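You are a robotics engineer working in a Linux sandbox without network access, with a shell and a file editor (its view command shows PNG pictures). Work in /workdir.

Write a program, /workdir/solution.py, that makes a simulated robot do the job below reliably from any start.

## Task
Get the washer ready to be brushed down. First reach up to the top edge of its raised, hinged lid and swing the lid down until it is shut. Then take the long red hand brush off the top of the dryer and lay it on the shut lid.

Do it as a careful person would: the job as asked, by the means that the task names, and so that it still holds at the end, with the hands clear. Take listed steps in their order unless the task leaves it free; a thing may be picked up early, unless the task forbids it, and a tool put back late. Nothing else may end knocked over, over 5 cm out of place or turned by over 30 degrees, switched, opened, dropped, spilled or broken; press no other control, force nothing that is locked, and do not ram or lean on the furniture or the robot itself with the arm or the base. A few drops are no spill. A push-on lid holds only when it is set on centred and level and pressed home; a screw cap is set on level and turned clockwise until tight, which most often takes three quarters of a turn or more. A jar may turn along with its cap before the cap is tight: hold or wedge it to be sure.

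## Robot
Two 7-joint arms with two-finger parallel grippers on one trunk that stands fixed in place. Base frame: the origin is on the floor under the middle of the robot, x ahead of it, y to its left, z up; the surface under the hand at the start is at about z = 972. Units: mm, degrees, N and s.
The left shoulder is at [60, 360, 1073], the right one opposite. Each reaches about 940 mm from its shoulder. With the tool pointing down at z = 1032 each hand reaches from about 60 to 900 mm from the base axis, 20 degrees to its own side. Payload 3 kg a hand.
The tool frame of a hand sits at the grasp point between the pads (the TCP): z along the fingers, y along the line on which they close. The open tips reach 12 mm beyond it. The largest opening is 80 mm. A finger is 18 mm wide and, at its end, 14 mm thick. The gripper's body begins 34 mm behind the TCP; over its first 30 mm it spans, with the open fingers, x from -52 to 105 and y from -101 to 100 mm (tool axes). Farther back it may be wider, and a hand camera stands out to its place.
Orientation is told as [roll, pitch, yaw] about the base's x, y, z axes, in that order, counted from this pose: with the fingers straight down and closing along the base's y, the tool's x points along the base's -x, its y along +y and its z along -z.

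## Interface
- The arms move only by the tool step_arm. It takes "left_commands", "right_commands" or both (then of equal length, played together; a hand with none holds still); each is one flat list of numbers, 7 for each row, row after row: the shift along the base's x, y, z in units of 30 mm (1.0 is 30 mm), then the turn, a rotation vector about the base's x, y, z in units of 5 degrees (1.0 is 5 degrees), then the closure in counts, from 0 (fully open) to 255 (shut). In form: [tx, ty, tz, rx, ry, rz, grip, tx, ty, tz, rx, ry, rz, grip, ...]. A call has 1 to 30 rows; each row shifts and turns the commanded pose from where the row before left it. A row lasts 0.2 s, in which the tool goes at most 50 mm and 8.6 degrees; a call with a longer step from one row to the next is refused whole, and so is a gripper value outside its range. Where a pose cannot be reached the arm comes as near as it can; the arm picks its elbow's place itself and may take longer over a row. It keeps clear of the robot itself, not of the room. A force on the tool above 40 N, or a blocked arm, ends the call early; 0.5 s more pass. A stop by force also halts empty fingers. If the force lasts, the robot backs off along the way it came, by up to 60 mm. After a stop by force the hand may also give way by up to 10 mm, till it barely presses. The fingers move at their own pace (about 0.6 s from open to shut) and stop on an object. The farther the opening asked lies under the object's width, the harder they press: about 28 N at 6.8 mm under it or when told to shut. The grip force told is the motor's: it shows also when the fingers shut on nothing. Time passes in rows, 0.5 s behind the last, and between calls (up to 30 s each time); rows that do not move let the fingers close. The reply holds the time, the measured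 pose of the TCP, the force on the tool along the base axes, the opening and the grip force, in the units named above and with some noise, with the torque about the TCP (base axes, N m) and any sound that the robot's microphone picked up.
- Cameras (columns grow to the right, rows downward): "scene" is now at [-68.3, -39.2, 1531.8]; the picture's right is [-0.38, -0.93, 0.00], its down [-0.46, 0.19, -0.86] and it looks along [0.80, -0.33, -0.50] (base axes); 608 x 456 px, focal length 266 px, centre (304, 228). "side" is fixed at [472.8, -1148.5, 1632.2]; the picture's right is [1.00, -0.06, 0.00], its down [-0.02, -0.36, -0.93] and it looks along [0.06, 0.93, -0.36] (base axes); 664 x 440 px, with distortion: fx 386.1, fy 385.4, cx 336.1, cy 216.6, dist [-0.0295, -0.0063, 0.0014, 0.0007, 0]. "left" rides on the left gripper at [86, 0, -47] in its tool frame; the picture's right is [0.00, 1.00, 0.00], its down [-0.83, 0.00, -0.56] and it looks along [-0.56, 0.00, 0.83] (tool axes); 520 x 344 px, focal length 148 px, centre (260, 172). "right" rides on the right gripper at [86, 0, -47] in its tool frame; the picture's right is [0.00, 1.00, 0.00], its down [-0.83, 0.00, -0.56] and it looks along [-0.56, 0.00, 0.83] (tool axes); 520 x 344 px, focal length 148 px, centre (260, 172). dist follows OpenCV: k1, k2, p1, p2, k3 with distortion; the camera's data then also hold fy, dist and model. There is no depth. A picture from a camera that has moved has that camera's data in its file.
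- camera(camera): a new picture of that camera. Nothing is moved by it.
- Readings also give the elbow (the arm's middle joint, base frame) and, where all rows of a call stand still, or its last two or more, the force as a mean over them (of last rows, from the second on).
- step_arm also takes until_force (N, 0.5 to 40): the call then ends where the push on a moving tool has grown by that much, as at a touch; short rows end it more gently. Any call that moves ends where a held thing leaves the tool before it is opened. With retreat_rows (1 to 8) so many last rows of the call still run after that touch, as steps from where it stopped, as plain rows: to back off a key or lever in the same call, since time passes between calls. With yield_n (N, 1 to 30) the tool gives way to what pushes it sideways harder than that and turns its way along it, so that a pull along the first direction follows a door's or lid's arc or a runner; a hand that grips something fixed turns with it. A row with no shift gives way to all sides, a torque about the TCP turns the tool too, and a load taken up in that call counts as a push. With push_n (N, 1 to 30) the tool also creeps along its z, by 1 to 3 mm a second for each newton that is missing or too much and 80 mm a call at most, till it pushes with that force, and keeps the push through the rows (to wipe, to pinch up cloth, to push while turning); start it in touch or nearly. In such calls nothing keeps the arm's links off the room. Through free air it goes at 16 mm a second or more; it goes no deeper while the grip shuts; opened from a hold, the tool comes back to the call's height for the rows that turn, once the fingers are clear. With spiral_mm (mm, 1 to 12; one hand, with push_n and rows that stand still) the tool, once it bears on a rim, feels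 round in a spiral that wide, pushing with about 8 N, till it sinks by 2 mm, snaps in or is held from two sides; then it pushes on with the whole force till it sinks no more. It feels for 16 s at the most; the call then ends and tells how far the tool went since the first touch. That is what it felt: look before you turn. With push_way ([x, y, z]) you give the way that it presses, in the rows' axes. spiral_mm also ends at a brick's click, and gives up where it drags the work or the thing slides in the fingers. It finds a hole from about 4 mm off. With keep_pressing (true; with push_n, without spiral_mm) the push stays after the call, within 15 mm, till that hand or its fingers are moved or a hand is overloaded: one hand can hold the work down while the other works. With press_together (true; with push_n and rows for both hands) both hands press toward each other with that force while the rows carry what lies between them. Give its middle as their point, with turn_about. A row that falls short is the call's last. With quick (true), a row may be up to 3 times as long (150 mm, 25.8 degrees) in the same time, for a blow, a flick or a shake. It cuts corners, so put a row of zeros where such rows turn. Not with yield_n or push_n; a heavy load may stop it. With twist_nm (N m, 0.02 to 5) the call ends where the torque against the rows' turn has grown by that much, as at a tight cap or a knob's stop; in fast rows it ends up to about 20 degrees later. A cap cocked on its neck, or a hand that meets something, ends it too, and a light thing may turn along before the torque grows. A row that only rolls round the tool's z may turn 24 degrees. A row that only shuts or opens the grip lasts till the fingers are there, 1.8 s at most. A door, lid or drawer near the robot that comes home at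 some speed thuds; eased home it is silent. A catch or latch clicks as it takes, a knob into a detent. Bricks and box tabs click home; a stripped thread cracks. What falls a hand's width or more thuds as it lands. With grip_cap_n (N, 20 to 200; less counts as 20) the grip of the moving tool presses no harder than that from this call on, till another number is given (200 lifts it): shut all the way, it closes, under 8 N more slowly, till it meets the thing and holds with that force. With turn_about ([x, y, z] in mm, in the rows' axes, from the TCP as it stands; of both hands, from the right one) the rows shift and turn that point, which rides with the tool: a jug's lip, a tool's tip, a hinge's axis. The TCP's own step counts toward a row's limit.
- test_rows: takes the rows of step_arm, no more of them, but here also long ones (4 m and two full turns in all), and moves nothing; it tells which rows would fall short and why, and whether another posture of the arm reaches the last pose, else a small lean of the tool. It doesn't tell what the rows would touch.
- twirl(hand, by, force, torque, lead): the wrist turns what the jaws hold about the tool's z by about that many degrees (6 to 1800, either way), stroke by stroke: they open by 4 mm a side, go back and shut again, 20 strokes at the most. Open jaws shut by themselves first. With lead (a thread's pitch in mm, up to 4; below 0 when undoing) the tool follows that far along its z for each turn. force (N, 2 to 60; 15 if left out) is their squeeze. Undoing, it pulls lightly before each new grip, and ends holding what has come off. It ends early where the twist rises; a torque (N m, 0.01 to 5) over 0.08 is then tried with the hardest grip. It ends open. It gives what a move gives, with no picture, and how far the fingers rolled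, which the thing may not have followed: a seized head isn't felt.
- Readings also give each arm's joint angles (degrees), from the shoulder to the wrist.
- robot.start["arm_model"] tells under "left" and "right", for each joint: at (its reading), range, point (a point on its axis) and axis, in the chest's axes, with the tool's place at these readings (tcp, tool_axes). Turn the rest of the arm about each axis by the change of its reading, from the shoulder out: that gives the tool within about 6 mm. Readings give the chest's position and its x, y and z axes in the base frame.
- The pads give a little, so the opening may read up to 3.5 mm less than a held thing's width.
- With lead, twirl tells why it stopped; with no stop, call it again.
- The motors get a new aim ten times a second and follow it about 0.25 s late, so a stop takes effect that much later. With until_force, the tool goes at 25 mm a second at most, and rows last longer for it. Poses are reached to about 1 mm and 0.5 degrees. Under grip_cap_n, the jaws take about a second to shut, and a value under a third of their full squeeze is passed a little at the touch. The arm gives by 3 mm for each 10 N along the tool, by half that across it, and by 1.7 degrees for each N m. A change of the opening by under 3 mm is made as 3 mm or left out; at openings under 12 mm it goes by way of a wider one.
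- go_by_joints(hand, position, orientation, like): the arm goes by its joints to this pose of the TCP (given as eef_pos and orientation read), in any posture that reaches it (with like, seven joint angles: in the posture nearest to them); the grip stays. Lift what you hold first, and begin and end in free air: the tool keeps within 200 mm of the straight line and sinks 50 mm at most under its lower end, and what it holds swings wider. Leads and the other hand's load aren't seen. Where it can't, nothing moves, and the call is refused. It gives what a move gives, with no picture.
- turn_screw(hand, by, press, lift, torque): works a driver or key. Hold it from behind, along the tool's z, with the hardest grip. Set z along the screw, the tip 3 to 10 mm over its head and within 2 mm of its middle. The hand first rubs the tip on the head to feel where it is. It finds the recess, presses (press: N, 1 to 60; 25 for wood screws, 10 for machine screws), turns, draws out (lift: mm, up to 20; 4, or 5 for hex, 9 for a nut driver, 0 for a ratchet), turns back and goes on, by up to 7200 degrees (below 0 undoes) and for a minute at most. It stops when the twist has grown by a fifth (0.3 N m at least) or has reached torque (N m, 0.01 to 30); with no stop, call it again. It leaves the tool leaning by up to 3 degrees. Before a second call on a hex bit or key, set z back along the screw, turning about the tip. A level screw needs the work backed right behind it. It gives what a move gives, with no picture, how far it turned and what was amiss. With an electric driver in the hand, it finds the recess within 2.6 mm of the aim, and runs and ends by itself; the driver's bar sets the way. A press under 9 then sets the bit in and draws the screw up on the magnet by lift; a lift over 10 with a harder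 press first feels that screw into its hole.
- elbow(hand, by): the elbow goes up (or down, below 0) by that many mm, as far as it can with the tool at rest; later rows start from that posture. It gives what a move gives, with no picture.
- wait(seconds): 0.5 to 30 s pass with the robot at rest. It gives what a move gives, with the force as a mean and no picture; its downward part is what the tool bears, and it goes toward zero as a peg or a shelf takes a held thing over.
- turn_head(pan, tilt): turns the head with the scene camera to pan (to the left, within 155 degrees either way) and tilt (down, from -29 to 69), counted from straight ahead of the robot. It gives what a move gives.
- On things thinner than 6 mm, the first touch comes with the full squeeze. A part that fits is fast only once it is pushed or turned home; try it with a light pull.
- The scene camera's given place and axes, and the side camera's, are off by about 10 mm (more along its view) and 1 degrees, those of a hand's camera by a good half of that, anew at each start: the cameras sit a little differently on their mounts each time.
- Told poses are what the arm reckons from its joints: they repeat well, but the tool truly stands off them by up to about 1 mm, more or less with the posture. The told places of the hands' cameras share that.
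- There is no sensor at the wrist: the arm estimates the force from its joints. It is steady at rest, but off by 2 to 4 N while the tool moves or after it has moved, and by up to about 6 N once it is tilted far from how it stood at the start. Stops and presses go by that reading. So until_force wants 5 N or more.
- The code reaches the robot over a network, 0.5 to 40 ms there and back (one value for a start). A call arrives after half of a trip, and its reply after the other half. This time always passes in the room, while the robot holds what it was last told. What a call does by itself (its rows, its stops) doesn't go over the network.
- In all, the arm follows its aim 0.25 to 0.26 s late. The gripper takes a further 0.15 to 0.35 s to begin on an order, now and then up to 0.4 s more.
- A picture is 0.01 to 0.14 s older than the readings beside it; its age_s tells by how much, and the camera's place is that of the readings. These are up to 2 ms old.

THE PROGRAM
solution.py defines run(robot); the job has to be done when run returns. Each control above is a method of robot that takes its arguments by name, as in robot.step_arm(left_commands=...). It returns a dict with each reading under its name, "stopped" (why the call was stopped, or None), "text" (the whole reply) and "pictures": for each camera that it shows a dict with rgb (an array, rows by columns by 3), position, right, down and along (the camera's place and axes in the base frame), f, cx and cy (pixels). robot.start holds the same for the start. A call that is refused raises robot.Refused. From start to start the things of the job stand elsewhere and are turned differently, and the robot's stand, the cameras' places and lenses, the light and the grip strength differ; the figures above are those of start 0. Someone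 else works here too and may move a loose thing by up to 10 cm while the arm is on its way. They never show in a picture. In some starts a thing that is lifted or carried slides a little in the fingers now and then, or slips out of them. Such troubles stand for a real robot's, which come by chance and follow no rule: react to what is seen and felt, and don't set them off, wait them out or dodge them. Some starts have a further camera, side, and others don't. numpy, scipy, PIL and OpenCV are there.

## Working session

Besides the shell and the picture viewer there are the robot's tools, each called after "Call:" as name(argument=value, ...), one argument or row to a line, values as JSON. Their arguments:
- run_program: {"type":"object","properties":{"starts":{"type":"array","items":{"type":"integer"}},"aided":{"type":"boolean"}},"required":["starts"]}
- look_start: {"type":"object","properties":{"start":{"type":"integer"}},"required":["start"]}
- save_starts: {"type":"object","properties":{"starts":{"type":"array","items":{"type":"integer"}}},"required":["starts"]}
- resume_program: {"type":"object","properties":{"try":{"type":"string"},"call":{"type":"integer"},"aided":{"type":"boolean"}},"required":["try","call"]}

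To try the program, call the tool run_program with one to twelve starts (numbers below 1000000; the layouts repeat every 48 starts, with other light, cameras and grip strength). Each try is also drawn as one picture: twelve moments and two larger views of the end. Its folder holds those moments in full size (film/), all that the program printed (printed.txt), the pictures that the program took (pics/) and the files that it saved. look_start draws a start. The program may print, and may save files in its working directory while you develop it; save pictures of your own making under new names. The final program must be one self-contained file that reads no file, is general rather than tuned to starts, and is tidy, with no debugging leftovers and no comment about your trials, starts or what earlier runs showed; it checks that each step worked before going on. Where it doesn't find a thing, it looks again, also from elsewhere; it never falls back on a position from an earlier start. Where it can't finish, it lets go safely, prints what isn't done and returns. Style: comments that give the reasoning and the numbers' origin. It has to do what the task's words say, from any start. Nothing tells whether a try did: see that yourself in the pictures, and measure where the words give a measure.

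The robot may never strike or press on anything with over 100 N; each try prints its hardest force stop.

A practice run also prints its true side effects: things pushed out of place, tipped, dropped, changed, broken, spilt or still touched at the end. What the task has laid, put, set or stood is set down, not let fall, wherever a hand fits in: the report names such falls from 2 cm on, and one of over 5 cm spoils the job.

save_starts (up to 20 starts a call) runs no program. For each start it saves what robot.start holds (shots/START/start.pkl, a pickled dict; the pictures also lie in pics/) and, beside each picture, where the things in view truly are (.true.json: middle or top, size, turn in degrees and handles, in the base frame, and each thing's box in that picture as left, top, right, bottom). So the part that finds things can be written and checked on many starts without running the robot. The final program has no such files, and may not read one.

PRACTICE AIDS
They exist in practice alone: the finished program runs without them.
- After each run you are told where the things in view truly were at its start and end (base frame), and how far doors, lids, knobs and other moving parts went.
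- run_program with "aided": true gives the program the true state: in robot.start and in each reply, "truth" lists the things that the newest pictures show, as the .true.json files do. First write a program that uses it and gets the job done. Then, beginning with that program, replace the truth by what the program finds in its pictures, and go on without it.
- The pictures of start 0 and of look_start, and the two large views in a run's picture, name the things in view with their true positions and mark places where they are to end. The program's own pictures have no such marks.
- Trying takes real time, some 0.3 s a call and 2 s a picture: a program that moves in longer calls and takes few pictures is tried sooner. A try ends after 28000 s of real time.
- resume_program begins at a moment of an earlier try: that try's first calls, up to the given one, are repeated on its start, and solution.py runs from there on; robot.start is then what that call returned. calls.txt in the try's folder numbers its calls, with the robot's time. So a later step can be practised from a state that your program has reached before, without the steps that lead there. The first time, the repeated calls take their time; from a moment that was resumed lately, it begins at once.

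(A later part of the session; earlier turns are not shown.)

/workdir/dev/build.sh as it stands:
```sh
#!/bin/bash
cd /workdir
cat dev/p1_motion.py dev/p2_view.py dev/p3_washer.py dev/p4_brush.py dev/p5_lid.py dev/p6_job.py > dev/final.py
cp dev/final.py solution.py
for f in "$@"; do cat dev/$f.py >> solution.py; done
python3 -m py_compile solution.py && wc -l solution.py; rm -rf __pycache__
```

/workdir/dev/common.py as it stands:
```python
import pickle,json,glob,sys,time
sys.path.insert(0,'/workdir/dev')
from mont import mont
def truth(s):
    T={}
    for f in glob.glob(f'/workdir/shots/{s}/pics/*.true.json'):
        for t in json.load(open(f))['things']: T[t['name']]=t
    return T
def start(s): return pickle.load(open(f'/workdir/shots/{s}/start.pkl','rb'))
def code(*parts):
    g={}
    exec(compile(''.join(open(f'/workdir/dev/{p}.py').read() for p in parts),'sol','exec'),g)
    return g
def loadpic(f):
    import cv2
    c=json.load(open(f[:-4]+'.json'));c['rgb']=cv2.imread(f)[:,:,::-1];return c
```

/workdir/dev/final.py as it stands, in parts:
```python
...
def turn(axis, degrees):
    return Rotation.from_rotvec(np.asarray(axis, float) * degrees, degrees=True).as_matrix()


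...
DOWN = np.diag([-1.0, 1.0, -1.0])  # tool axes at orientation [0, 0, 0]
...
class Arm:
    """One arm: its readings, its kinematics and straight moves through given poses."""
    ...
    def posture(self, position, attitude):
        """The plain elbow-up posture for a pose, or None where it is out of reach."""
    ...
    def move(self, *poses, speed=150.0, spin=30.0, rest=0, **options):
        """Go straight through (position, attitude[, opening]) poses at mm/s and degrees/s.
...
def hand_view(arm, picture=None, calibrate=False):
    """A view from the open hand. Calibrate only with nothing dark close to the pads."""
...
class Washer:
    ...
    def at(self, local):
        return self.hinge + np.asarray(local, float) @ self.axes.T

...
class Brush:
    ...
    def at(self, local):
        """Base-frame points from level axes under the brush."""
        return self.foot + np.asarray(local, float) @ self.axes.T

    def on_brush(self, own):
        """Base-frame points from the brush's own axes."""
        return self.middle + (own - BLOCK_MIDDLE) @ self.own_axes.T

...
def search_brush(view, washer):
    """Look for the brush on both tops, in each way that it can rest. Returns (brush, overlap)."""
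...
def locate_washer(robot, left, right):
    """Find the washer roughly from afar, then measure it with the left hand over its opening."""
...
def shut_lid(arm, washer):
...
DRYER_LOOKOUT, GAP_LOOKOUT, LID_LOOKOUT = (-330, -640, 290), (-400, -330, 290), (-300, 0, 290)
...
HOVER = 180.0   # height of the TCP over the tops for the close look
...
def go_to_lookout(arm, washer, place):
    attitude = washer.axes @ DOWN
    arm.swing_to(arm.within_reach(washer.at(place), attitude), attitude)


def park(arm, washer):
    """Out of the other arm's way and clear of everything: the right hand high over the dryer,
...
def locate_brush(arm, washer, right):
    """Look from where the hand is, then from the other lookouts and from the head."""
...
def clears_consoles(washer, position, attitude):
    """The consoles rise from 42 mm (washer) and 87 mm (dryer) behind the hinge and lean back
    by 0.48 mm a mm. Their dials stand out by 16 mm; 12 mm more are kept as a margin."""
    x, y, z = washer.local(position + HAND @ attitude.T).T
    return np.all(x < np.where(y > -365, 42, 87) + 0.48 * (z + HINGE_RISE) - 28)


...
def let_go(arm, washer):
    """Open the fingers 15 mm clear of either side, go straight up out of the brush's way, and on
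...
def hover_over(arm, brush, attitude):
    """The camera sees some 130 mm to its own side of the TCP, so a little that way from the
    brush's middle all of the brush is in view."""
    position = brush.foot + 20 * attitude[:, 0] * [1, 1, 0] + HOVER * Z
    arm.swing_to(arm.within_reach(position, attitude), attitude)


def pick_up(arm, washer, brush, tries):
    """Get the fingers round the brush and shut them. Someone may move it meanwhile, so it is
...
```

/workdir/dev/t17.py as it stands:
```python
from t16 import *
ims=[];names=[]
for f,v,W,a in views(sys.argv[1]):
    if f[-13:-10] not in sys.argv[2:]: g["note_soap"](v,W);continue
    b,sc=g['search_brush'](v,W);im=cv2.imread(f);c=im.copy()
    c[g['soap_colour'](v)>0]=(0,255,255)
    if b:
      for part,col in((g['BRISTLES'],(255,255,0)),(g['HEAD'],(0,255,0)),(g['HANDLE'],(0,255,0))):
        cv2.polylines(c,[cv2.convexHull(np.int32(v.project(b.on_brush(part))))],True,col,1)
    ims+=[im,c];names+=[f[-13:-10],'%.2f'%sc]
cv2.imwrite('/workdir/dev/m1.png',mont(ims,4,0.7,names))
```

```bash
cd /workdir; ls runs/025_start24/pics | tail -5; cat runs/025_start24/pics/218_right.json | head -c 900; echo; cat dev/t10.py | head -40; python3 dev/t17.py 025_start24 210 212 217 218
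```

```text
235_right.png
237_right.json
237_right.png
238_right.json
238_right.png
{"position": [608.3, -72.7, 1213.0], "right": [-0.9096, 0.4156, -0.0056], "down": [0.3725, 0.8213, 0.4321], "along": [0.1842, 0.3909, -0.9018], "f": 148.4, "cx": 260.0, "cy": 172.0, "age_s": 0.02}
from common import *
import re
globals().update(code('p1_motion','p2_view','p3_washer','p4_brush'))
np.set_printoptions(precision=1,suppress=True,linewidth=200)
class A:
    def __init__(s,pic):
        C=np.array([pic['right'],pic['down'],pic['along']]).T
        c=np.array([[0,1,0],[-0.8262,0,-0.5633],[-0.5633,0,0.8262]]).T
        s.attitude=C@c.T;s.position=np.array(pic['position'])-s.attitude@[86,0,-47]
def hv(f,m=None):
    pic=loadpic(f'/workdir/runs/{f}.png');V=View(pic);a=A(pic)
    V.mount=find_mount(V,a)[0] if m is None else np.r_[m,0,0,0];mask_hand(V,a);return V
def draw(V,b):
    im=V.rgb[:,:,::-1].copy();im[V.clear==0]//=2;c=brush_colours(V)
    im[c[...,1]>.5]=im[c[...,1]>.5]//2+np.uint8([0,127,127]);im[c[...,0]>.5]=(255,0,255)
    if b:
        for p in (HEAD,HANDLE,BRISTLES): cv2.polylines(im,[cv2.convexHull(np.int32(V.project(b.on_brush(p))+.5))],True,(0,255,0))
    return im
if __name__=='__main__':
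    m0=hv('013_start0/pics/000_right').mount[:3]
    cases=[(f'013_start0/pics/{n:03d}_right',m0,(788,50,984),t) for n,t in((2,(607,-532,18)),(20,(515,-629,22)),(22,(515,-629,22)),(39,(515,-629,22)),(59,(515,-629,22)),(79,(552,-526,23)),(81,(552,-526,23)),(97,(557,-490,17)),(100,(557,-490,17)),(116,(559,-497,16)),(119,(559,-497,16)),(135,(554,-530,15)))]
    cases+=[(f'012_start8/pics/{n:03d}_right',(-.8,-4,-3.8),(789,53.7,983.4),(568,-362,-132)) for n in(47,50,52,53,56,58,59,62,109,110,112)]
    cases+=[(f'012_start5/pics/{n:03d}_right',(.4,-5.2,6.4),(786.6,-.4,984.8),(561.4,-54.4,40.6)) for n in(48,51,53)]
    cases+=[('012_start7/pics/050_right',(2.4,-1.6,-3.2),(887.2,354.3,985.5),(559,191,74.5))]+[(f'012_start7/pics/{n:03d}_left',(-.4,.4,-9),(887.2,354.3,985.5),(559,191,74.5)) for n in (54,56)]
    ims=[]
    for f,m,h,t in cases:
        V=hv(f,m);W=Washer(h,0);t0=time.time();b,o=search_brush(V,W)
        if b is None: print(f,None)
        else: print(f,((b.foot-np.r_[t[:2],972])@turn(Z,t[2])),round((b.yaw-t[2]+180)%360-180,1),b.roll,round(o,2),round(time.time()-t0,2))
        ims.append(draw(V,b))
    cv2.imwrite('m1.png',mont([ims[i] for i in(1,2,5,8,12,13,14,23,26)],3,1))
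```

View /workdir/dev/m1.png

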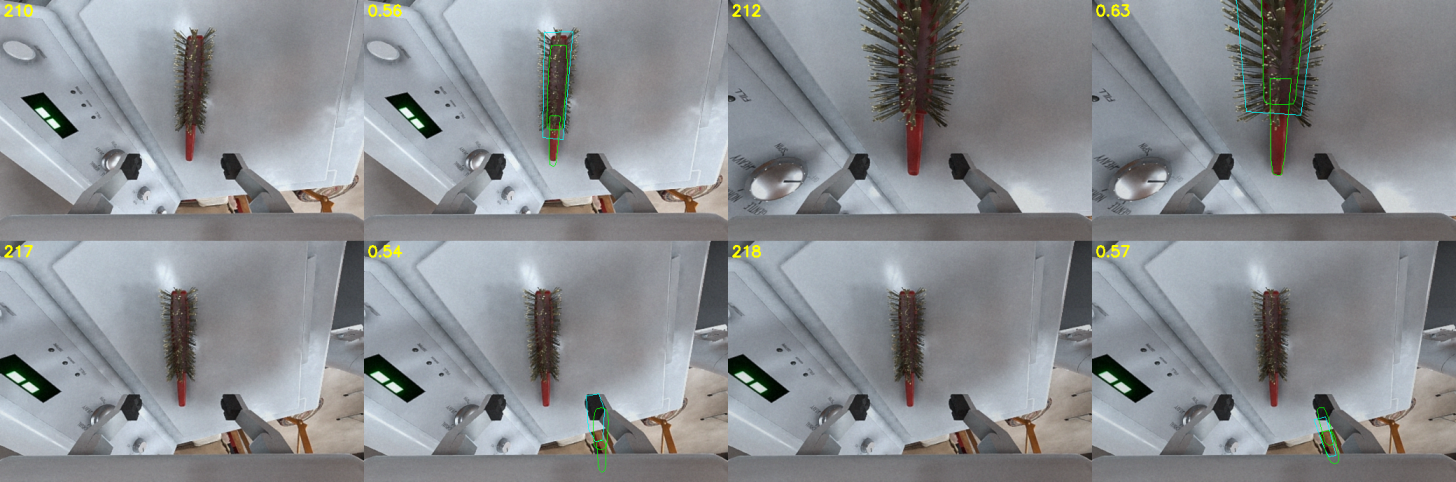

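```bash
cd /workdir; awk '$1>=102 && $1<=114' runs/024_start27/calls.txt; python3 dev/t16.py 024_start27 23 28 | cut -c1-150; ls runs/024_start27/film
```

```text
102 167.8 s step_arm
103 168.9 s step_arm
104 170.1 s step_arm
105 171.4 s step_arm
106 173.7 s step_arm
107 173.8 s camera
108 175.8 s go_by_joints
109 175.8 s camera
110 178.6 s go_by_joints
111 178.6 s camera
112 183.2 s go_by_joints
113 183.2 s camera
114 185.0 s turn_head
130 181 None 0.0 soap [ 743. -344.] [46. 50.] 0.3s
132 304 None 0.0 soap [ 723. -353.] [78. 68.] 0.3s
135 303 (array([586., 572.]), -113, 0, np.float64(-20.0)) 0.42 soap [ 724. -354.] [78. 60.] 1.0s
137 303 None 0.0 soap [ 720. -352.] [78. 72.] 0.2s
147 303 None 0.0 soap [ 721. -351.] [78. 70.] 0.2s
00_0s.png
01_28s.png
02_51s.png
03_73s.png
04_95s.png
05_122s.png
06_154s.png
07_187s.png
08_205s.png
09_225s.png
10_236s.png
11_254s.png
```

Call:
resume_program(
  try="024_start27",
  call=106,
  aided=true,
)

```text
start 27: the program ran to its end; ended at 174 s after 2 calls; force stops 0; side effects: hand brush was let fall 2 cm into its place; picture: runs/029_start27/film.png
truly, at the start (base frame, mm): washer lid middle [896.0, 249.0, 1189.0], turned to 92.0 degrees (shut 0.0, open 104.0); hand brush middle [583.0, -246.0, 1011.0], turned -174.0 degrees; laundry soap bar middle [650.0, -403.0, 987.0], turned -90.0 degrees
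truly, at the end (base frame, mm): washer lid middle [683.0, 249.0, 985.0], turned to -0.0 degrees (shut 0.0, open 104.0); hand brush middle [629.0, 203.0, 1010.0], turned 128.0 degrees; washer cycle dial middle [958.0, 255.0, 1058.0], turned to 0.0 degrees (shut 0.0, open 250.0); washer start button middle [962.0, 10.0, 1056.0], slid to -0.0 (shut 0.0, open 5.0); washer temperature dial middle [958.0, 390.0, 1058.0], turned to 0.0 degrees (shut 0.0, open 120.0)
truly, parts that move: washer lid turns from 0 (shut) to 104 (open) degrees: 92 at the start, -0 to 92 on the way, -0 at the end; dryer timer dial turns from 0 (shut) to 180 (open) degrees: -0 at the start, -0 to -0 on the way, -0 at the end; dryer wrinkle care dial turns from 0 (shut) to 60 (open) degrees: 0 at the start, 0 to 0 on the way, 0 at the end; dryer start button slides from 0 (shut) to 5 (open) mm: -0 at the start, -0 to -0 on the way, -0 at the end; dryer heat dial turns from 0 (shut) to 120 (open) degrees: 0 at the start, 0 to 0 on the way, 0 at the end; dryer drum turns from 0 (shut) to 360 (open) degrees: 0 at the start, 0 to 0 on the way, 0 at the end; dryer door turns from 0 (shut) to 115 (open) degrees: 0 at the start, 0 to 0 on the way, 0 at the end; washer start button slides from 0 (shut) to 5 (open) mm: -0 at the start, -0 to -0 on the way, -0 at the end
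at [ 657.7  137.3 1072.1] 52.8 [([629.0, 203.0, 1010.0], 128.0, 90)]
```

```bash
cd /workdir; cat > dev/x.py <<'E'

def run(robot):
    import pickle
    left, right = Arm(robot, "left"), Arm(robot, "right")
    washer = locate_washer(robot, left, right);shut_lid(left, washer);park(left, washer)
    rng=np.random.default_rng(int(abs(washer.hinge.sum())*100))
    D=[];T={}
    def snap(tag):
        r=robot.camera(camera='right');T.update({t['name']:t for t in r.get('truth',[])})
        p=r['pictures']['right'];v=hand_view(right,p,calibrate=tag=='look')
        D.append(dict(tag=tag,pic=p,mount=v.mount,pos=right.position,att=right.attitude,hinge=washer.hinge,yaw=washer.yaw,brush=T.get('hand brush'),soap=T.get('laundry soap bar')))
        return v
    try:
      for k in range(4):
        go_to_lookout(right,washer,DRYER_LOOKOUT);snap('look');go_to_lookout(right,washer,GAP_LOOKOUT);b,sc=search_brush(snap('look'),washer)
        t=T['hand brush'];print(t['centre'],t['yaw'],t['tilt'],end=' | ')
        if k:
            seen=set()
            for flip in (0,180):
                for lean in (0,15):
                    A=turn(b.axes[:,1],-lean)@turn(Z,b.yaw+flip)@DOWN
                    try: hover_over(right,b,A);snap('hover')
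                    except Exception: continue
                    for x in ((-45,35) if lean==0 else (-45,)):
                        if abs(b.roll)==180 and lean==0 and x<0: continue
                        own=np.array([x,0,(60 if x<0 else 30) if abs(b.roll)==90 else (49 if x<0 else 26) if b.roll else 51])
                        p=b.on_brush(own)+52*Z
                        if right.posture(p,A) is not None and clears_consoles(washer,p,A): right.move((p,A));snap('close');right.move((np.r_[p[:2],washer.top+HOVER],A))
        if k==3: break
        way=None
        for t in range(6):
            b=locate_brush(right,washer,right);way=pick_up(right,washer,b,t)
            if way: break
        off=way[0][0]-b.foot;S=np.array(T['laundry soap bar']['centre'])
        sw=(rng.uniform(-70,70)-b.yaw+90)%180-90;A=turn(Z,sw)@way[1][1]
        if k==2: p=S+turn(Z,b.yaw+sw)@[rng.uniform(-110,110),rng.uniform(-30,30),0]
        else: p=washer.at([-230,-170,0])
        p=p+turn(Z,sw)@off;p[2]=way[0][0][2]+(12 if k<2 else 0)
        right.move(way[0],way[1],(p,A),speed=120)
        a=rng.choice([25,-25]) if b.roll==0 else -35*np.sign(b.roll)*(k<2)
        right.move((p,turn(turn(Z,b.yaw+sw)@X,a)@A));let_go(right,washer)
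    except Exception as e: print('FAILED',repr(e))
    pickle.dump(D,open('data.pkl','wb'));print(len(D))
E
dev/build.sh x
```

```text
1067 solution.py
```

Call:
run_program(
  starts=[21,22,24,26,30,31,1,3],
  aided=true,
)

```text
start 21: the program ran to its end; ended at 203 s after 140 calls; force stops 0; side effects: none; picture: runs/030_start21/film.png
truly, at the start (base frame, mm): washer lid middle [796.0, 49.0, 1189.0], turned to 92.0 degrees (shut 0.0, open 104.0); hand brush middle [648.0, -435.0, 1011.0], turned 38.0 degrees; washer start button middle [862.0, -190.0, 1056.0], slid to -0.0 (shut 0.0, open 5.0); dryer heat dial middle [904.0, -456.0, 1058.0], turned to 0.0 degrees (shut 0.0, open 120.0)
truly, at the end (base frame, mm): washer lid middle [583.0, 49.0, 985.0], turned to -0.0 degrees (shut 0.0, open 104.0); hand brush middle [738.0, -568.0, 1002.0], turned 158.0 degrees; laundry soap bar middle [722.0, -651.0, 987.0], turned -90.0 degrees; dryer wrinkle care dial middle [904.0, -556.0, 1058.0], turned to 0.0 degrees (shut 0.0, open 60.0); dryer heat dial middle [904.0, -456.0, 1058.0], turned to 0.0 degrees (shut 0.0, open 120.0); dryer timer dial middle [904.0, -696.0, 1058.0], turned to -0.0 degrees (shut 0.0, open 180.0); washer start button middle [862.0, -190.0, 1056.0], slid to -0.0 (shut 0.0, open 5.0)
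truly, parts that move: washer lid turns from 0 (shut) to 104 (open) degrees: 92 at the start, -0 to 92 on the way, -0 at the end; washer start button slides from 0 (shut) to 5 (open) mm: -0 at the start, -0 to -0 on the way, -0 at the end; dryer heat dial turns from 0 (shut) to 120 (open) degrees: 0 at the start, 0 to 0 on the way, 0 at the end; dryer wrinkle care dial turns from 0 (shut) to 60 (open) degrees: 0 at the start, 0 to 0 on the way, 0 at the end; dryer timer dial turns from 0 (shut) to 180 (open) degrees: -0 at the start, -0 to -0 on the way, -0 at the end; washer cycle dial turns from 0 (shut) to 250 (open) degrees: -0 at the start, -0 to -0 on the way, -0 at the end; dryer start button slides from 0 (shut) to 5 (open) mm: -0 at the start, -0 to -0 on the way, -0 at the end
[648.0, -435.0, 1011.0] 38.0 0 | [534.0, -139.0, 1010.0] -37.0 90 | [540.0, -108.0, 1010.0] -126.0 90 | [738.0, -568.0, 1002.0] 158.0 177 | 33

start 22: the program ran to its end; ended at 216 s after 154 calls; force stops 0; side effects: none; picture: runs/030_start22/film.png
truly, at the start (base frame, mm): washer lid middle [796.0, 49.0, 1189.0], turned to 92.0 degrees (shut 0.0, open 104.0); hand brush middle [522.0, -461.0, 1011.0], turned -171.0 degrees; laundry soap bar middle [550.0, -581.0, 987.0], turned -90.0 degrees; dryer heat dial middle [904.0, -456.0, 1058.0], turned to 0.0 degrees (shut 0.0, open 120.0)
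truly, at the end (base frame, mm): washer lid middle [583.0, 49.0, 985.0], turned to -0.0 degrees (shut 0.0, open 104.0); hand brush middle [559.0, -204.0, 1010.0], turned -167.0 degrees; washer start button middle [862.0, -190.0, 1056.0], slid to -0.0 (shut 0.0, open 5.0); washer cycle dial middle [858.0, 55.0, 1058.0], turned to 0.0 degrees (shut 0.0, open 250.0); dryer heat dial middle [904.0, -456.0, 1058.0], turned to 0.0 degrees (shut 0.0, open 120.0); laundry soap bar middle [550.0, -581.0, 987.0], turned -90.0 degrees
truly, parts that move: washer lid turns from 0 (shut) to 104 (open) degrees: 92 at the start, -0 to 92 on the way, -0 at the end; dryer heat dial turns from 0 (shut) to 120 (open) degrees: 0 at the start, 0 to 0 on the way, 0 at the end; dryer wrinkle care dial turns from 0 (shut) to 60 (open) degrees: 0 at the start, 0 to 0 on the way, 0 at the end; washer start button slides from 0 (shut) to 5 (open) mm: -0 at the start, -0 to -0 on the way, -0 at the end; washer cycle dial turns from 0 (shut) to 250 (open) degrees: 0 at the start, 0 to 0 on the way, 0 at the end; washer temperature dial turns from 0 (shut) to 120 (open) degrees: 0 at the start, 0 to 0 on the way, 0 at the end; dryer timer dial turns from 0 (shut) to 180 (open) degrees: -0 at the start, -0 to -0 on the way, -0 at the end; dryer door turns from 0 (shut) to 115 (open) degrees: 0 at the start, 0 to 0 on the way, 0 at the end
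[522.0, -461.0, 1011.0] -171.0 0 | [551.0, -129.0, 1010.0] 128.0 90 | [565.0, -146.0, 1010.0] -165.0 90 | [559.0, -204.0, 1010.0] -167.0 90 | 38

start 24: the program ran to its end; ended at 205 s after 143 calls; force stops 0; side effects: hand brush was let fall 2 cm into its place; picture: runs/030_start24/film.png
truly, at the start (base frame, mm): washer lid middle [796.0, 49.0, 1189.0], turned to 92.0 degrees (shut 0.0, open 104.0); hand brush middle [438.0, -439.0, 1011.0], turned -119.0 degrees; washer start button middle [862.0, -190.0, 1056.0], slid to -0.0 (shut 0.0, open 5.0); dryer heat dial middle [904.0, -456.0, 1058.0], turned to 0.0 degrees (shut 0.0, open 120.0); laundry soap bar middle [519.0, -650.0, 987.0], turned -90.0 degrees
truly, at the end (base frame, mm): washer lid middle [583.0, 49.0, 985.0], turned to -0.0 degrees (shut 0.0, open 104.0); hand brush middle [527.0, -734.0, 1024.0], turned -48.0 degrees; laundry soap bar middle [519.0, -650.0, 987.0], turned -90.0 degrees; dryer timer dial middle [904.0, -696.0, 1058.0], turned to -0.0 degrees (shut 0.0, open 180.0); dryer start button middle [908.0, -861.0, 1056.0], slid to -0.0 (shut 0.0, open 5.0); dryer wrinkle care dial middle [904.0, -556.0, 1058.0], turned to 0.0 degrees (shut 0.0, open 60.0)
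truly, parts that move: washer lid turns from 0 (shut) to 104 (open) degrees: 92 at the start, -0 to 92 on the way, -0 at the end; washer start button slides from 0 (shut) to 5 (open) mm: -0 at the start, -0 to -0 on the way, -0 at the end; dryer heat dial turns from 0 (shut) to 120 (open) degrees: 0 at the start, 0 to 0 on the way, 0 at the end; washer cycle dial turns from 0 (shut) to 250 (open) degrees: -0 at the start, -0 to -0 on the way, -0 at the end; washer temperature dial turns from 0 (shut) to 120 (open) degrees: 0 at the start, 0 to 0 on the way, 0 at the end; dryer timer dial turns from 0 (shut) to 180 (open) degrees: -0 at the start, -0 to -0 on the way, -0 at the end; dryer wrinkle care dial turns from 0 (shut) to 60 (open) degrees: 0 at the start, 0 to 0 on the way, 0 at the end; dryer door turns from 0 (shut) to 115 (open) degrees: 0 at the start, 0 to 0 on the way, 0 at the end
[438.0, -439.0, 1011.0] -119.0 0 | [509.0, -162.0, 1022.0] -42.0 174 | [563.0, -135.0, 1022.0] 23.0 177 | [527.0, -734.0, 1024.0] -48.0 167 | 32

start 26: the program ran to its end; ended at 224 s after 143 calls; force stops 0; side effects: none; picture: runs/030_start26/film.png
truly, at the start (base frame, mm): washer lid middle [846.0, 49.0, 1189.0], turned to 92.0 degrees (shut 0.0, open 104.0); hand brush middle [531.0, -458.0, 1011.0], turned -133.0 degrees; washer load size dial middle [908.0, 295.0, 1058.0], turned to 60.0 degrees (shut 0.0, open 120.0); washer temperature dial middle [908.0, 190.0, 1058.0], turned to 0.0 degrees (shut 0.0, open 120.0)
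truly, at the end (base frame, mm): washer lid middle [633.0, 49.0, 985.0], turned to -0.0 degrees (shut 0.0, open 104.0); hand brush middle [631.0, -773.0, 1020.0], turned 153.0 degrees; laundry soap bar middle [600.0, -762.0, 987.0], turned -90.0 degrees; dryer timer dial middle [954.0, -696.0, 1058.0], turned to -0.0 degrees (shut 0.0, open 180.0); dryer start button middle [958.0, -861.0, 1056.0], slid to -0.0 (shut 0.0, open 5.0); dryer wrinkle care dial middle [954.0, -556.0, 1058.0], turned to 0.0 degrees (shut 0.0, open 60.0)
truly, parts that move: washer lid turns from 0 (shut) to 104 (open) degrees: 92 at the start, -0 to 92 on the way, -0 at the end; washer load size dial turns from 0 (shut) to 120 (open) degrees: 60 at the start, 60 to 60 on the way, 60 at the end; washer temperature dial turns from 0 (shut) to 120 (open) degrees: 0 at the start, 0 to 0 on the way, 0 at the end; dryer heat dial turns from 0 (shut) to 120 (open) degrees: 0 at the start, 0 to 0 on the way, 0 at the end; dryer wrinkle care dial turns from 0 (shut) to 60 (open) degrees: 0 at the start, 0 to 0 on the way, 0 at the end; washer start button slides from 0 (shut) to 5 (open) mm: -0 at the start, -0 to -0 on the way, -0 at the end; washer cycle dial turns from 0 (shut) to 250 (open) degrees: 0 at the start, 0 to 0 on the way, 0 at the end; dryer timer dial turns from 0 (shut) to 180 (open) degrees: -0 at the start, -0 to -0 on the way, -0 at the end
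[531.0, -458.0, 1011.0] -133.0 0 | [620.0, -151.0, 1010.0] 163.0 90 | [624.0, -146.0, 1010.0] -145.0 90 | [631.0, -773.0, 1020.0] 153.0 90 | 34

start 30: the program ran to its end; ended at 219 s after 154 calls; force stops 0; side effects: none; picture: runs/030_start30/film.png
truly, at the start (base frame, mm): washer lid middle [796.0, 49.0, 1189.0], turned to 92.0 degrees (shut 0.0, open 104.0); hand brush middle [469.0, -601.0, 1011.0], turned 44.0 degrees; washer start button middle [862.0, -190.0, 1056.0], slid to -0.0 (shut 0.0, open 5.0); dryer heat dial middle [904.0, -456.0, 1058.0], turned to 0.0 degrees (shut 0.0, open 120.0); laundry soap bar middle [638.0, -650.0, 987.0], turned -90.0 degrees
truly, at the end (base frame, mm): washer lid middle [583.0, 49.0, 985.0], turned to -0.0 degrees (shut 0.0, open 104.0); hand brush middle [611.0, -653.0, 1020.0], turned -61.0 degrees; laundry soap bar middle [638.0, -650.0, 987.0], turned -90.0 degrees; dryer timer dial middle [904.0, -696.0, 1058.0], turned to -0.0 degrees (shut 0.0, open 180.0); dryer wrinkle care dial middle [904.0, -556.0, 1058.0], turned to 0.0 degrees (shut 0.0, open 60.0); dryer start button middle [908.0, -861.0, 1056.0], slid to -0.0 (shut 0.0, open 5.0); dryer heat dial middle [904.0, -456.0, 1058.0], turned to 0.0 degrees (shut 0.0, open 120.0)
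truly, parts that move: washer lid turns from 0 (shut) to 104 (open) degrees: 92 at the start, -0 to 92 on the way, -0 at the end; washer start button slides from 0 (shut) to 5 (open) mm: -0 at the start, -0 to -0 on the way, -0 at the end; dryer heat dial turns from 0 (shut) to 120 (open) degrees: 0 at the start, 0 to 0 on the way, 0 at the end; dryer wrinkle care dial turns from 0 (shut) to 60 (open) degrees: 0 at the start, 0 to 0 on the way, 0 at the end; dryer timer dial turns from 0 (shut) to 180 (open) degrees: -0 at the start, -0 to -0 on the way, -0 at the end; dryer door turns from 0 (shut) to 115 (open) degrees: 0 at the start, 0 to 0 on the way, 0 at the end; washer cycle dial turns from 0 (shut) to 250 (open) degrees: 0 at the start, 0 to 0 on the way, 0 at the end; washer temperature dial turns from 0 (shut) to 120 (open) degrees: 0 at the start, 0 to 0 on the way, 0 at the end
[469.0, -601.0, 1011.0] 44.0 0 | [525.0, -124.0, 1010.0] 15.0 90 | [532.0, -144.0, 1010.0] -47.0 90 | [611.0, -653.0, 1020.0] -61.0 90 | 38

start 31: the program ran to its end; ended at 226 s after 153 calls; force stops 0; side effects: none; picture: runs/030_start31/film.png
truly, at the start (base frame, mm): washer lid middle [796.0, 49.0, 1189.0], turned to 92.0 degrees (shut 0.0, open 104.0); hand brush middle [764.0, -485.0, 1011.0], turned -59.0 degrees; washer start button middle [862.0, -190.0, 1056.0], slid to -0.0 (shut 0.0, open 5.0); dryer heat dial middle [904.0, -456.0, 1058.0], turned to 0.0 degrees (shut 0.0, open 120.0)
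truly, at the end (base frame, mm): washer lid middle [583.0, 49.0, 985.0], turned to -0.0 degrees (shut 0.0, open 104.0); hand brush middle [570.0, -711.0, 1029.0], turned 16.0 degrees; laundry soap bar middle [550.0, -710.0, 987.0], turned -90.0 degrees; dryer timer dial middle [904.0, -696.0, 1058.0], turned to -0.0 degrees (shut 0.0, open 180.0); dryer start button middle [908.0, -861.0, 1056.0], slid to -0.0 (shut 0.0, open 5.0); dryer wrinkle care dial middle [904.0, -556.0, 1058.0], turned to 0.0 degrees (shut 0.0, open 60.0)
truly, parts that move: washer lid turns from 0 (shut) to 104 (open) degrees: 92 at the start, -0 to 92 on the way, -0 at the end; washer start button slides from 0 (shut) to 5 (open) mm: -0 at the start, -0 to -0 on the way, -0 at the end; dryer heat dial turns from 0 (shut) to 120 (open) degrees: 0 at the start, 0 to 0 on the way, 0 at the end; dryer wrinkle care dial turns from 0 (shut) to 60 (open) degrees: 0 at the start, 0 to 0 on the way, 0 at the end; dryer timer dial turns from 0 (shut) to 180 (open) degrees: -0 at the start, -0 to -0 on the way, -0 at the end; dryer start button slides from 0 (shut) to 5 (open) mm: -0 at the start, -0 to -0 on the way, -0 at the end; washer cycle dial turns from 0 (shut) to 250 (open) degrees: 0 at the start, 0 to 0 on the way, 0 at the end; washer temperature dial turns from 0 (shut) to 120 (open) degrees: -0 at the start, -0 to -0 on the way, -0 at the end
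[764.0, -485.0, 1011.0] -59.0 0 | [518.0, -216.0, 1021.0] -48.0 162 | [553.0, -142.0, 1022.0] -3.0 177 | [560.0, -702.0, 1030.0] 17.0 165 | 32

start 1: the program ran to its end; ended at 211 s after 139 calls; force stops 0; side effects: hand brush was let fall 2 cm into its place; picture: runs/030_start1/film.png
truly, at the start (base frame, mm): washer lid middle [796.0, 49.0, 1189.0], turned to 92.0 degrees (shut 0.0, open 104.0); hand brush middle [661.0, -484.0, 1011.0], turned -1.0 degrees; washer load size dial middle [858.0, 295.0, 1058.0], turned to 60.0 degrees (shut 0.0, open 120.0); dryer heat dial middle [904.0, -456.0, 1058.0], turned to 0.0 degrees (shut 0.0, open 120.0)
truly, at the end (base frame, mm): washer lid middle [583.0, 49.0, 985.0], turned to -0.0 degrees (shut 0.0, open 104.0); hand brush middle [670.0, -678.0, 1024.0], turned 37.0 degrees; laundry soap bar middle [725.0, -650.0, 987.0], turned -90.0 degrees; dryer timer dial middle [904.0, -696.0, 1058.0], turned to -0.0 degrees (shut 0.0, open 180.0); dryer start button middle [908.0, -861.0, 1056.0], slid to -0.0 (shut 0.0, open 5.0); dryer wrinkle care dial middle [904.0, -556.0, 1058.0], turned to 0.0 degrees (shut 0.0, open 60.0); dryer heat dial middle [904.0, -456.0, 1058.0], turned to 0.0 degrees (shut 0.0, open 120.0)
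truly, parts that move: washer lid turns from 0 (shut) to 104 (open) degrees: 92 at the start, -0 to 92 on the way, -0 at the end; washer load size dial turns from 0 (shut) to 120 (open) degrees: 60 at the start, 60 to 60 on the way, 60 at the end; dryer heat dial turns from 0 (shut) to 120 (open) degrees: 0 at the start, 0 to 0 on the way, 0 at the end; dryer wrinkle care dial turns from 0 (shut) to 60 (open) degrees: 0 at the start, 0 to 0 on the way, 0 at the end; dryer timer dial turns from 0 (shut) to 180 (open) degrees: -0 at the start, -0 to -0 on the way, -0 at the end; washer start button slides from 0 (shut) to 5 (open) mm: -0 at the start, -0 to -0 on the way, -0 at the end; dryer start button slides from 0 (shut) to 5 (open) mm: -0 at the start, -0 to -0 on the way, -0 at the end; washer cycle dial turns from 0 (shut) to 250 (open) degrees: 0 at the start, 0 to 0 on the way, 0 at the end
[661.0, -484.0, 1011.0] -1.0 0 | [530.0, -119.0, 1010.0] -20.0 90 | [526.0, -58.0, 1022.0] 27.0 177 | [666.0, -678.0, 1021.0] 37.0 175 | 33

start 3: the program ran to its end; ended at 223 s after 154 calls; force stops 0; side effects: none; picture: runs/030_start3/film.png
truly, at the start (base frame, mm): washer lid middle [846.0, 49.0, 1189.0], turned to 92.0 degrees (shut 0.0, open 104.0); hand brush middle [845.0, -502.0, 1011.0], turned 124.0 degrees; laundry soap bar middle [647.0, -650.0, 987.0], turned -90.0 degrees
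truly, at the end (base frame, mm): washer lid middle [633.0, 49.0, 985.0], turned to -0.0 degrees (shut 0.0, open 104.0); hand brush middle [715.0, -617.0, 1007.0], turned 35.0 degrees; laundry soap bar middle [647.0, -650.0, 987.0], turned -90.0 degrees; dryer timer dial middle [954.0, -696.0, 1058.0], turned to -0.0 degrees (shut 0.0, open 180.0); dryer wrinkle care dial middle [954.0, -556.0, 1058.0], turned to 0.0 degrees (shut 0.0, open 60.0); dryer heat dial middle [954.0, -456.0, 1058.0], turned to 0.0 degrees (shut 0.0, open 120.0); dryer start button middle [958.0, -861.0, 1056.0], slid to -0.0 (shut 0.0, open 5.0)
truly, parts that move: washer lid turns from 0 (shut) to 104 (open) degrees: 92 at the start, -0 to 92 on the way, -0 at the end; dryer wrinkle care dial turns from 0 (shut) to 60 (open) degrees: 0 at the start, 0 to 0 on the way, 0 at the end; dryer heat dial turns from 0 (shut) to 120 (open) degrees: 0 at the start, 0 to 0 on the way, 0 at the end; dryer timer dial turns from 0 (shut) to 180 (open) degrees: -0 at the start, -0 to -0 on the way, -0 at the end; washer start button slides from 0 (shut) to 5 (open) mm: -0 at the start, -0 to -0 on the way, -0 at the end; dryer start button slides from 0 (shut) to 5 (open) mm: -0 at the start, -0 to -0 on the way, -0 at the end; washer cycle dial turns from 0 (shut) to 250 (open) degrees: 0 at the start, 0 to 0 on the way, 0 at the end; washer temperature dial turns from 0 (shut) to 120 (open) degrees: 0 at the start, 0 to 0 on the way, 0 at the end
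[845.0, -502.0, 1011.0] 124.0 0 | [581.0, -106.0, 1010.0] 39.0 90 | [593.0, -102.0, 1010.0] 47.0 90 | [715.0, -617.0, 1007.0] 35.0 85 | 38
```

```bash
cd /workdir; ls dev; cat dev/build.sh; wc -l dev/p*.py; cat dev/p1_motion.py
```

```text
bak1
build.sh
bviews.pkl
common.py
dbg.py
final.py
kin.py
m1.png
m2.png
mont.py
mp.py
p1_motion.py
p2_view.py
p3_washer.py
p4_brush.py
p4_old.py
p5_lid.py
p6_job.py
p6_old.py
rect.py
rep.py
summ.py
t1.py
t10.py
t11.py
t12.py
t13.py
t14.py
t15.py
t16.py
t17.py
t2.py
t3.py
t4.py
t5.py
t6.py
t7.py
t8.py
t9.py
t_ba.py
t_pad.py
x.py
xbase.py
y.py
z.py
#!/bin/bash
cd /workdir
cat dev/p1_motion.py dev/p2_view.py dev/p3_washer.py dev/p4_brush.py dev/p5_lid.py dev/p6_job.py > dev/final.py
cp dev/final.py solution.py
for f in "$@"; do cat dev/$f.py >> solution.py; done
python3 -m py_compile solution.py && wc -l solution.py; rm -rf __pycache__
  184 dev/p1_motion.py
  107 dev/p2_view.py
  121 dev/p3_washer.py
  164 dev/p4_brush.py
  107 dev/p4_old.py
  170 dev/p5_lid.py
  278 dev/p6_job.py
  228 dev/p6_old.py
 1359 total
import collections
import itertools

import cv2
import numpy as np
from scipy.ndimage import map_coordinates
from scipy.optimize import least_squares, minimize
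from scipy.spatial import ConvexHull
from scipy.spatial.transform import Rotation

X, Y, Z = np.eye(3)


class GiveUp(Exception):
    """A step cannot be finished; the message says what is not done."""


def turn(axis, degrees):
    return Rotation.from_rotvec(np.asarray(axis, float) * degrees, degrees=True).as_matrix()


def turn_between(first, second):
    """Rotation vector in degrees, base axes, that takes one attitude to the other."""
    return Rotation.from_matrix(second @ first.T).as_rotvec(degrees=True)


def unit(vector):
    return vector / np.linalg.norm(vector)


# ------------------------------------------------------------------------------- the arms

DOWN = np.diag([-1.0, 1.0, -1.0])  # tool axes at orientation [0, 0, 0]
OPEN = 80.0                        # largest opening
TIP = 12.0                         # the finger tips reach this far beyond the TCP
JOINT_MARGIN = 6.0                 # degrees kept from the joints' limits when planning


class Arm:
    """One arm: its readings, its kinematics and straight moves through given poses."""

    def __init__(self, robot, name):
        self.robot, self.name = robot, name
        self.reply = robot.start
        self.opening = OPEN
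        self.aim = (self.position, self.attitude)
        self.mounts = []  # what its camera's pictures have told of the camera's true place
        model = robot.start["arm_model"][name]
        chest, axes = np.array(robot.start["chest position"]), np.array(robot.start["chest axes"])
        self.zero = np.array(model["at"])
        self.limits = np.array(model["range"])
        self.points = chest + np.array(model["point"]) @ axes
        self.axes = np.array([unit(axis) for axis in np.array(model["axis"]) @ axes])
        self.tool = (chest + np.array(model["tcp"]) @ axes, (np.array(model["tool_axes"]) @ axes).T)
        self.shoulder = self.points[0]

    @property
    def position(self):
        return np.array(self.reply[self.name + "_eef_pos"], float)

    @property
    def attitude(self):
        angles = self.reply[self.name + "_orientation"]
        return Rotation.from_euler("xyz", angles, degrees=True).as_matrix() @ DOWN

    @property
    def width(self):
        return self.reply[self.name + "_grip_width"]

    @property
    def joints(self):
        return np.array(self.reply[self.name + "_joint angles"], float)

    def forward(self, joints):
        """TCP, tool axes and Jacobian (per radian) at these joint angles."""
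        turns = Rotation.from_rotvec(self.axes * (joints - self.zero)[:, None], degrees=True)
        total, shift, points, axes = np.eye(3), np.zeros(3), [], []
        for point, axis, step in zip(self.points, self.axes, turns.as_matrix()):
            points.append(total @ point + shift)
            axes.append(total @ axis)
            shift = shift + total @ (point - step @ point)
            total = total @ step
        tcp, axes = total @ self.tool[0] + shift, np.array(axes)
        return tcp, total @ self.tool[1], np.hstack([np.cross(axes, tcp - points), axes]).T

    def solve(self, position, attitude, seed):
        """Joint angles near the seed that reach the pose with some room to spare, or None."""
        low, high = self.limits[:, 0] + JOINT_MARGIN, self.limits[:, 1] - JOINT_MARGIN
        low[3] = 42.0  # the elbow is straight at 27 degrees; 15 more leave some 6 mm of reach
        weight = np.array([1, 1, 1, 300, 300, 300.0])  # a radian counts as 300 mm
        joints = np.clip(seed, low, high)
        for _ in range(40):
            tcp, axes, jacobian = self.forward(joints)
            error = weight * np.r_[position - tcp, np.radians(turn_between(axes, attitude))]
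            if np.linalg.norm(error) < 1:
                return joints
            jacobian = weight[:, None] * jacobian
            for _ in range(2):  # the second pass leaves out joints that push against a limit
                step = np.degrees(jacobian.T @ np.linalg.solve(jacobian @ jacobian.T + 200 * np.eye(6), error))
                jacobian[:, ((joints <= low) & (step < 0)) | ((joints >= high) & (step > 0))] = 0
            if np.abs(step).max() < 0.02:
                break
            joints = np.clip(joints + step * min(1, 20 / np.abs(step).max()), low, high)
        return None

    def posture(self, position, attitude):
        """The plain elbow-up posture for a pose, or None where it is out of reach."""
        offset = position - 200 * attitude[:, 2] - self.shoulder  # about where the wrist is
        heading = np.degrees(np.arctan2(offset[1], offset[0]))
        seed = np.array([heading * self.axes[0][2], 0, 0, 90, 0, 70, 0])
        _, axes, jacobian = self.forward(seed)
        roll = Rotation.from_matrix(attitude @ axes.T).as_quat()
        twist = 2 * np.degrees(np.arctan2(roll[:3] @ jacobian[3:, 6], roll[3]))
        middle = self.limits[6].mean()
        seed[6] = middle + (twist - middle + 180) % 360 - 180
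        joints = self.solve(position, attitude, seed)
        # Postures that the solver twists far out of the arm's upright plane are not wanted.
        return joints if joints is not None and abs(joints[2]) < 45 and abs(joints[4]) < 75 else None

    def swing_to(self, position, attitude):
        """Go by the joints through free air, so that the posture on arrival is known."""
        joints = self.posture(position, attitude)
        if joints is None:
            raise GiveUp(f"the {self.name} arm does not reach {np.round(position)}")
        angles = Rotation.from_matrix(attitude @ DOWN).as_euler("xyz", degrees=True)
        self.reply = self.robot.go_by_joints(hand=self.name, position=position.tolist(),
                                             orientation=angles.tolist(), like=joints.tolist())
        self.aim = (position, attitude)
        if np.linalg.norm(self.position - position) > 15:
            raise GiveUp(f"the {self.name} arm was stopped on its way: {self.reply['stopped']}")

    def follows(self, poses, joints):
        """Whether the arm can go straight through the poses from these joint angles."""
        here, facing, _ = self.forward(joints)
        for position, attitude, *_ in poses:
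            twist = turn_between(facing, attitude)
            count = 1 + int(max(np.linalg.norm(position - here) / 100, np.linalg.norm(twist) / 30))
            for share in np.arange(1, count + 1) / count:
                joints = self.solve(here + share * (position - here), turn(twist, share) @ facing, joints)
                if joints is None:
                    return False
            here, facing = position, attitude
        return True

    def within_reach(self, position, attitude):
        """The position, drawn level toward the shoulder as far as is needed to reach it."""
        inward = unit((self.shoulder - position) * [1, 1, 0])
        for distance in range(0, 400, 15):
            if self.posture(position + distance * inward, attitude) is not None:
                return position + distance * inward
        raise GiveUp(f"the {self.name} arm does not get near {np.round(position)}")

    def move(self, *poses, speed=150.0, spin=30.0, rest=0, **options):
        """Go straight through (position, attitude[, opening]) poses at mm/s and degrees/s.

        Rows count from the commanded pose, which differs from the measured one under load,
        so they are reckoned from the last aim. Returns why the move was stopped, or None.
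        """
        here, facing = self.aim
        rows = []
        for position, attitude, *opening in poses:
            shift, twist = position - here, turn_between(facing, attitude)
            seconds = max(np.linalg.norm(shift) / speed, np.linalg.norm(twist) / spin)
            count = max(1, int(np.ceil(seconds / 0.2)))  # a row lasts 0.2 s
            last = opening[0] if opening else self.opening
            for gap in np.linspace(self.opening, last, count + 1)[1:]:
                rows.append([*(shift / count / 30), *(twist / count / 5), round(255 * (1 - gap / OPEN))])
            here, facing, self.opening = position, attitude, last
        rows += [[0] * 6 + [round(255 * (1 - self.opening / OPEN))]] * rest
        self.aim = (here, facing)
        for first in range(0, len(rows), 30):
            commands = [float(value) for row in rows[first:first + 30] for value in row]
            self.reply = self.robot.step_arm(**{self.name + "_commands": commands}, **options)
            if self.reply["stopped"]:
                self.aim = (self.position, self.attitude)
                return self.reply["stopped"]
        return None

    def shift(self, offset, **options):
        return self.move((self.aim[0] + offset, self.aim[1]), **options)

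    def set_opening(self, opening):
        """Work the fingers with the tool at rest; the row lasts until they are there."""
        self.move((*self.aim, opening), rest=1)
```

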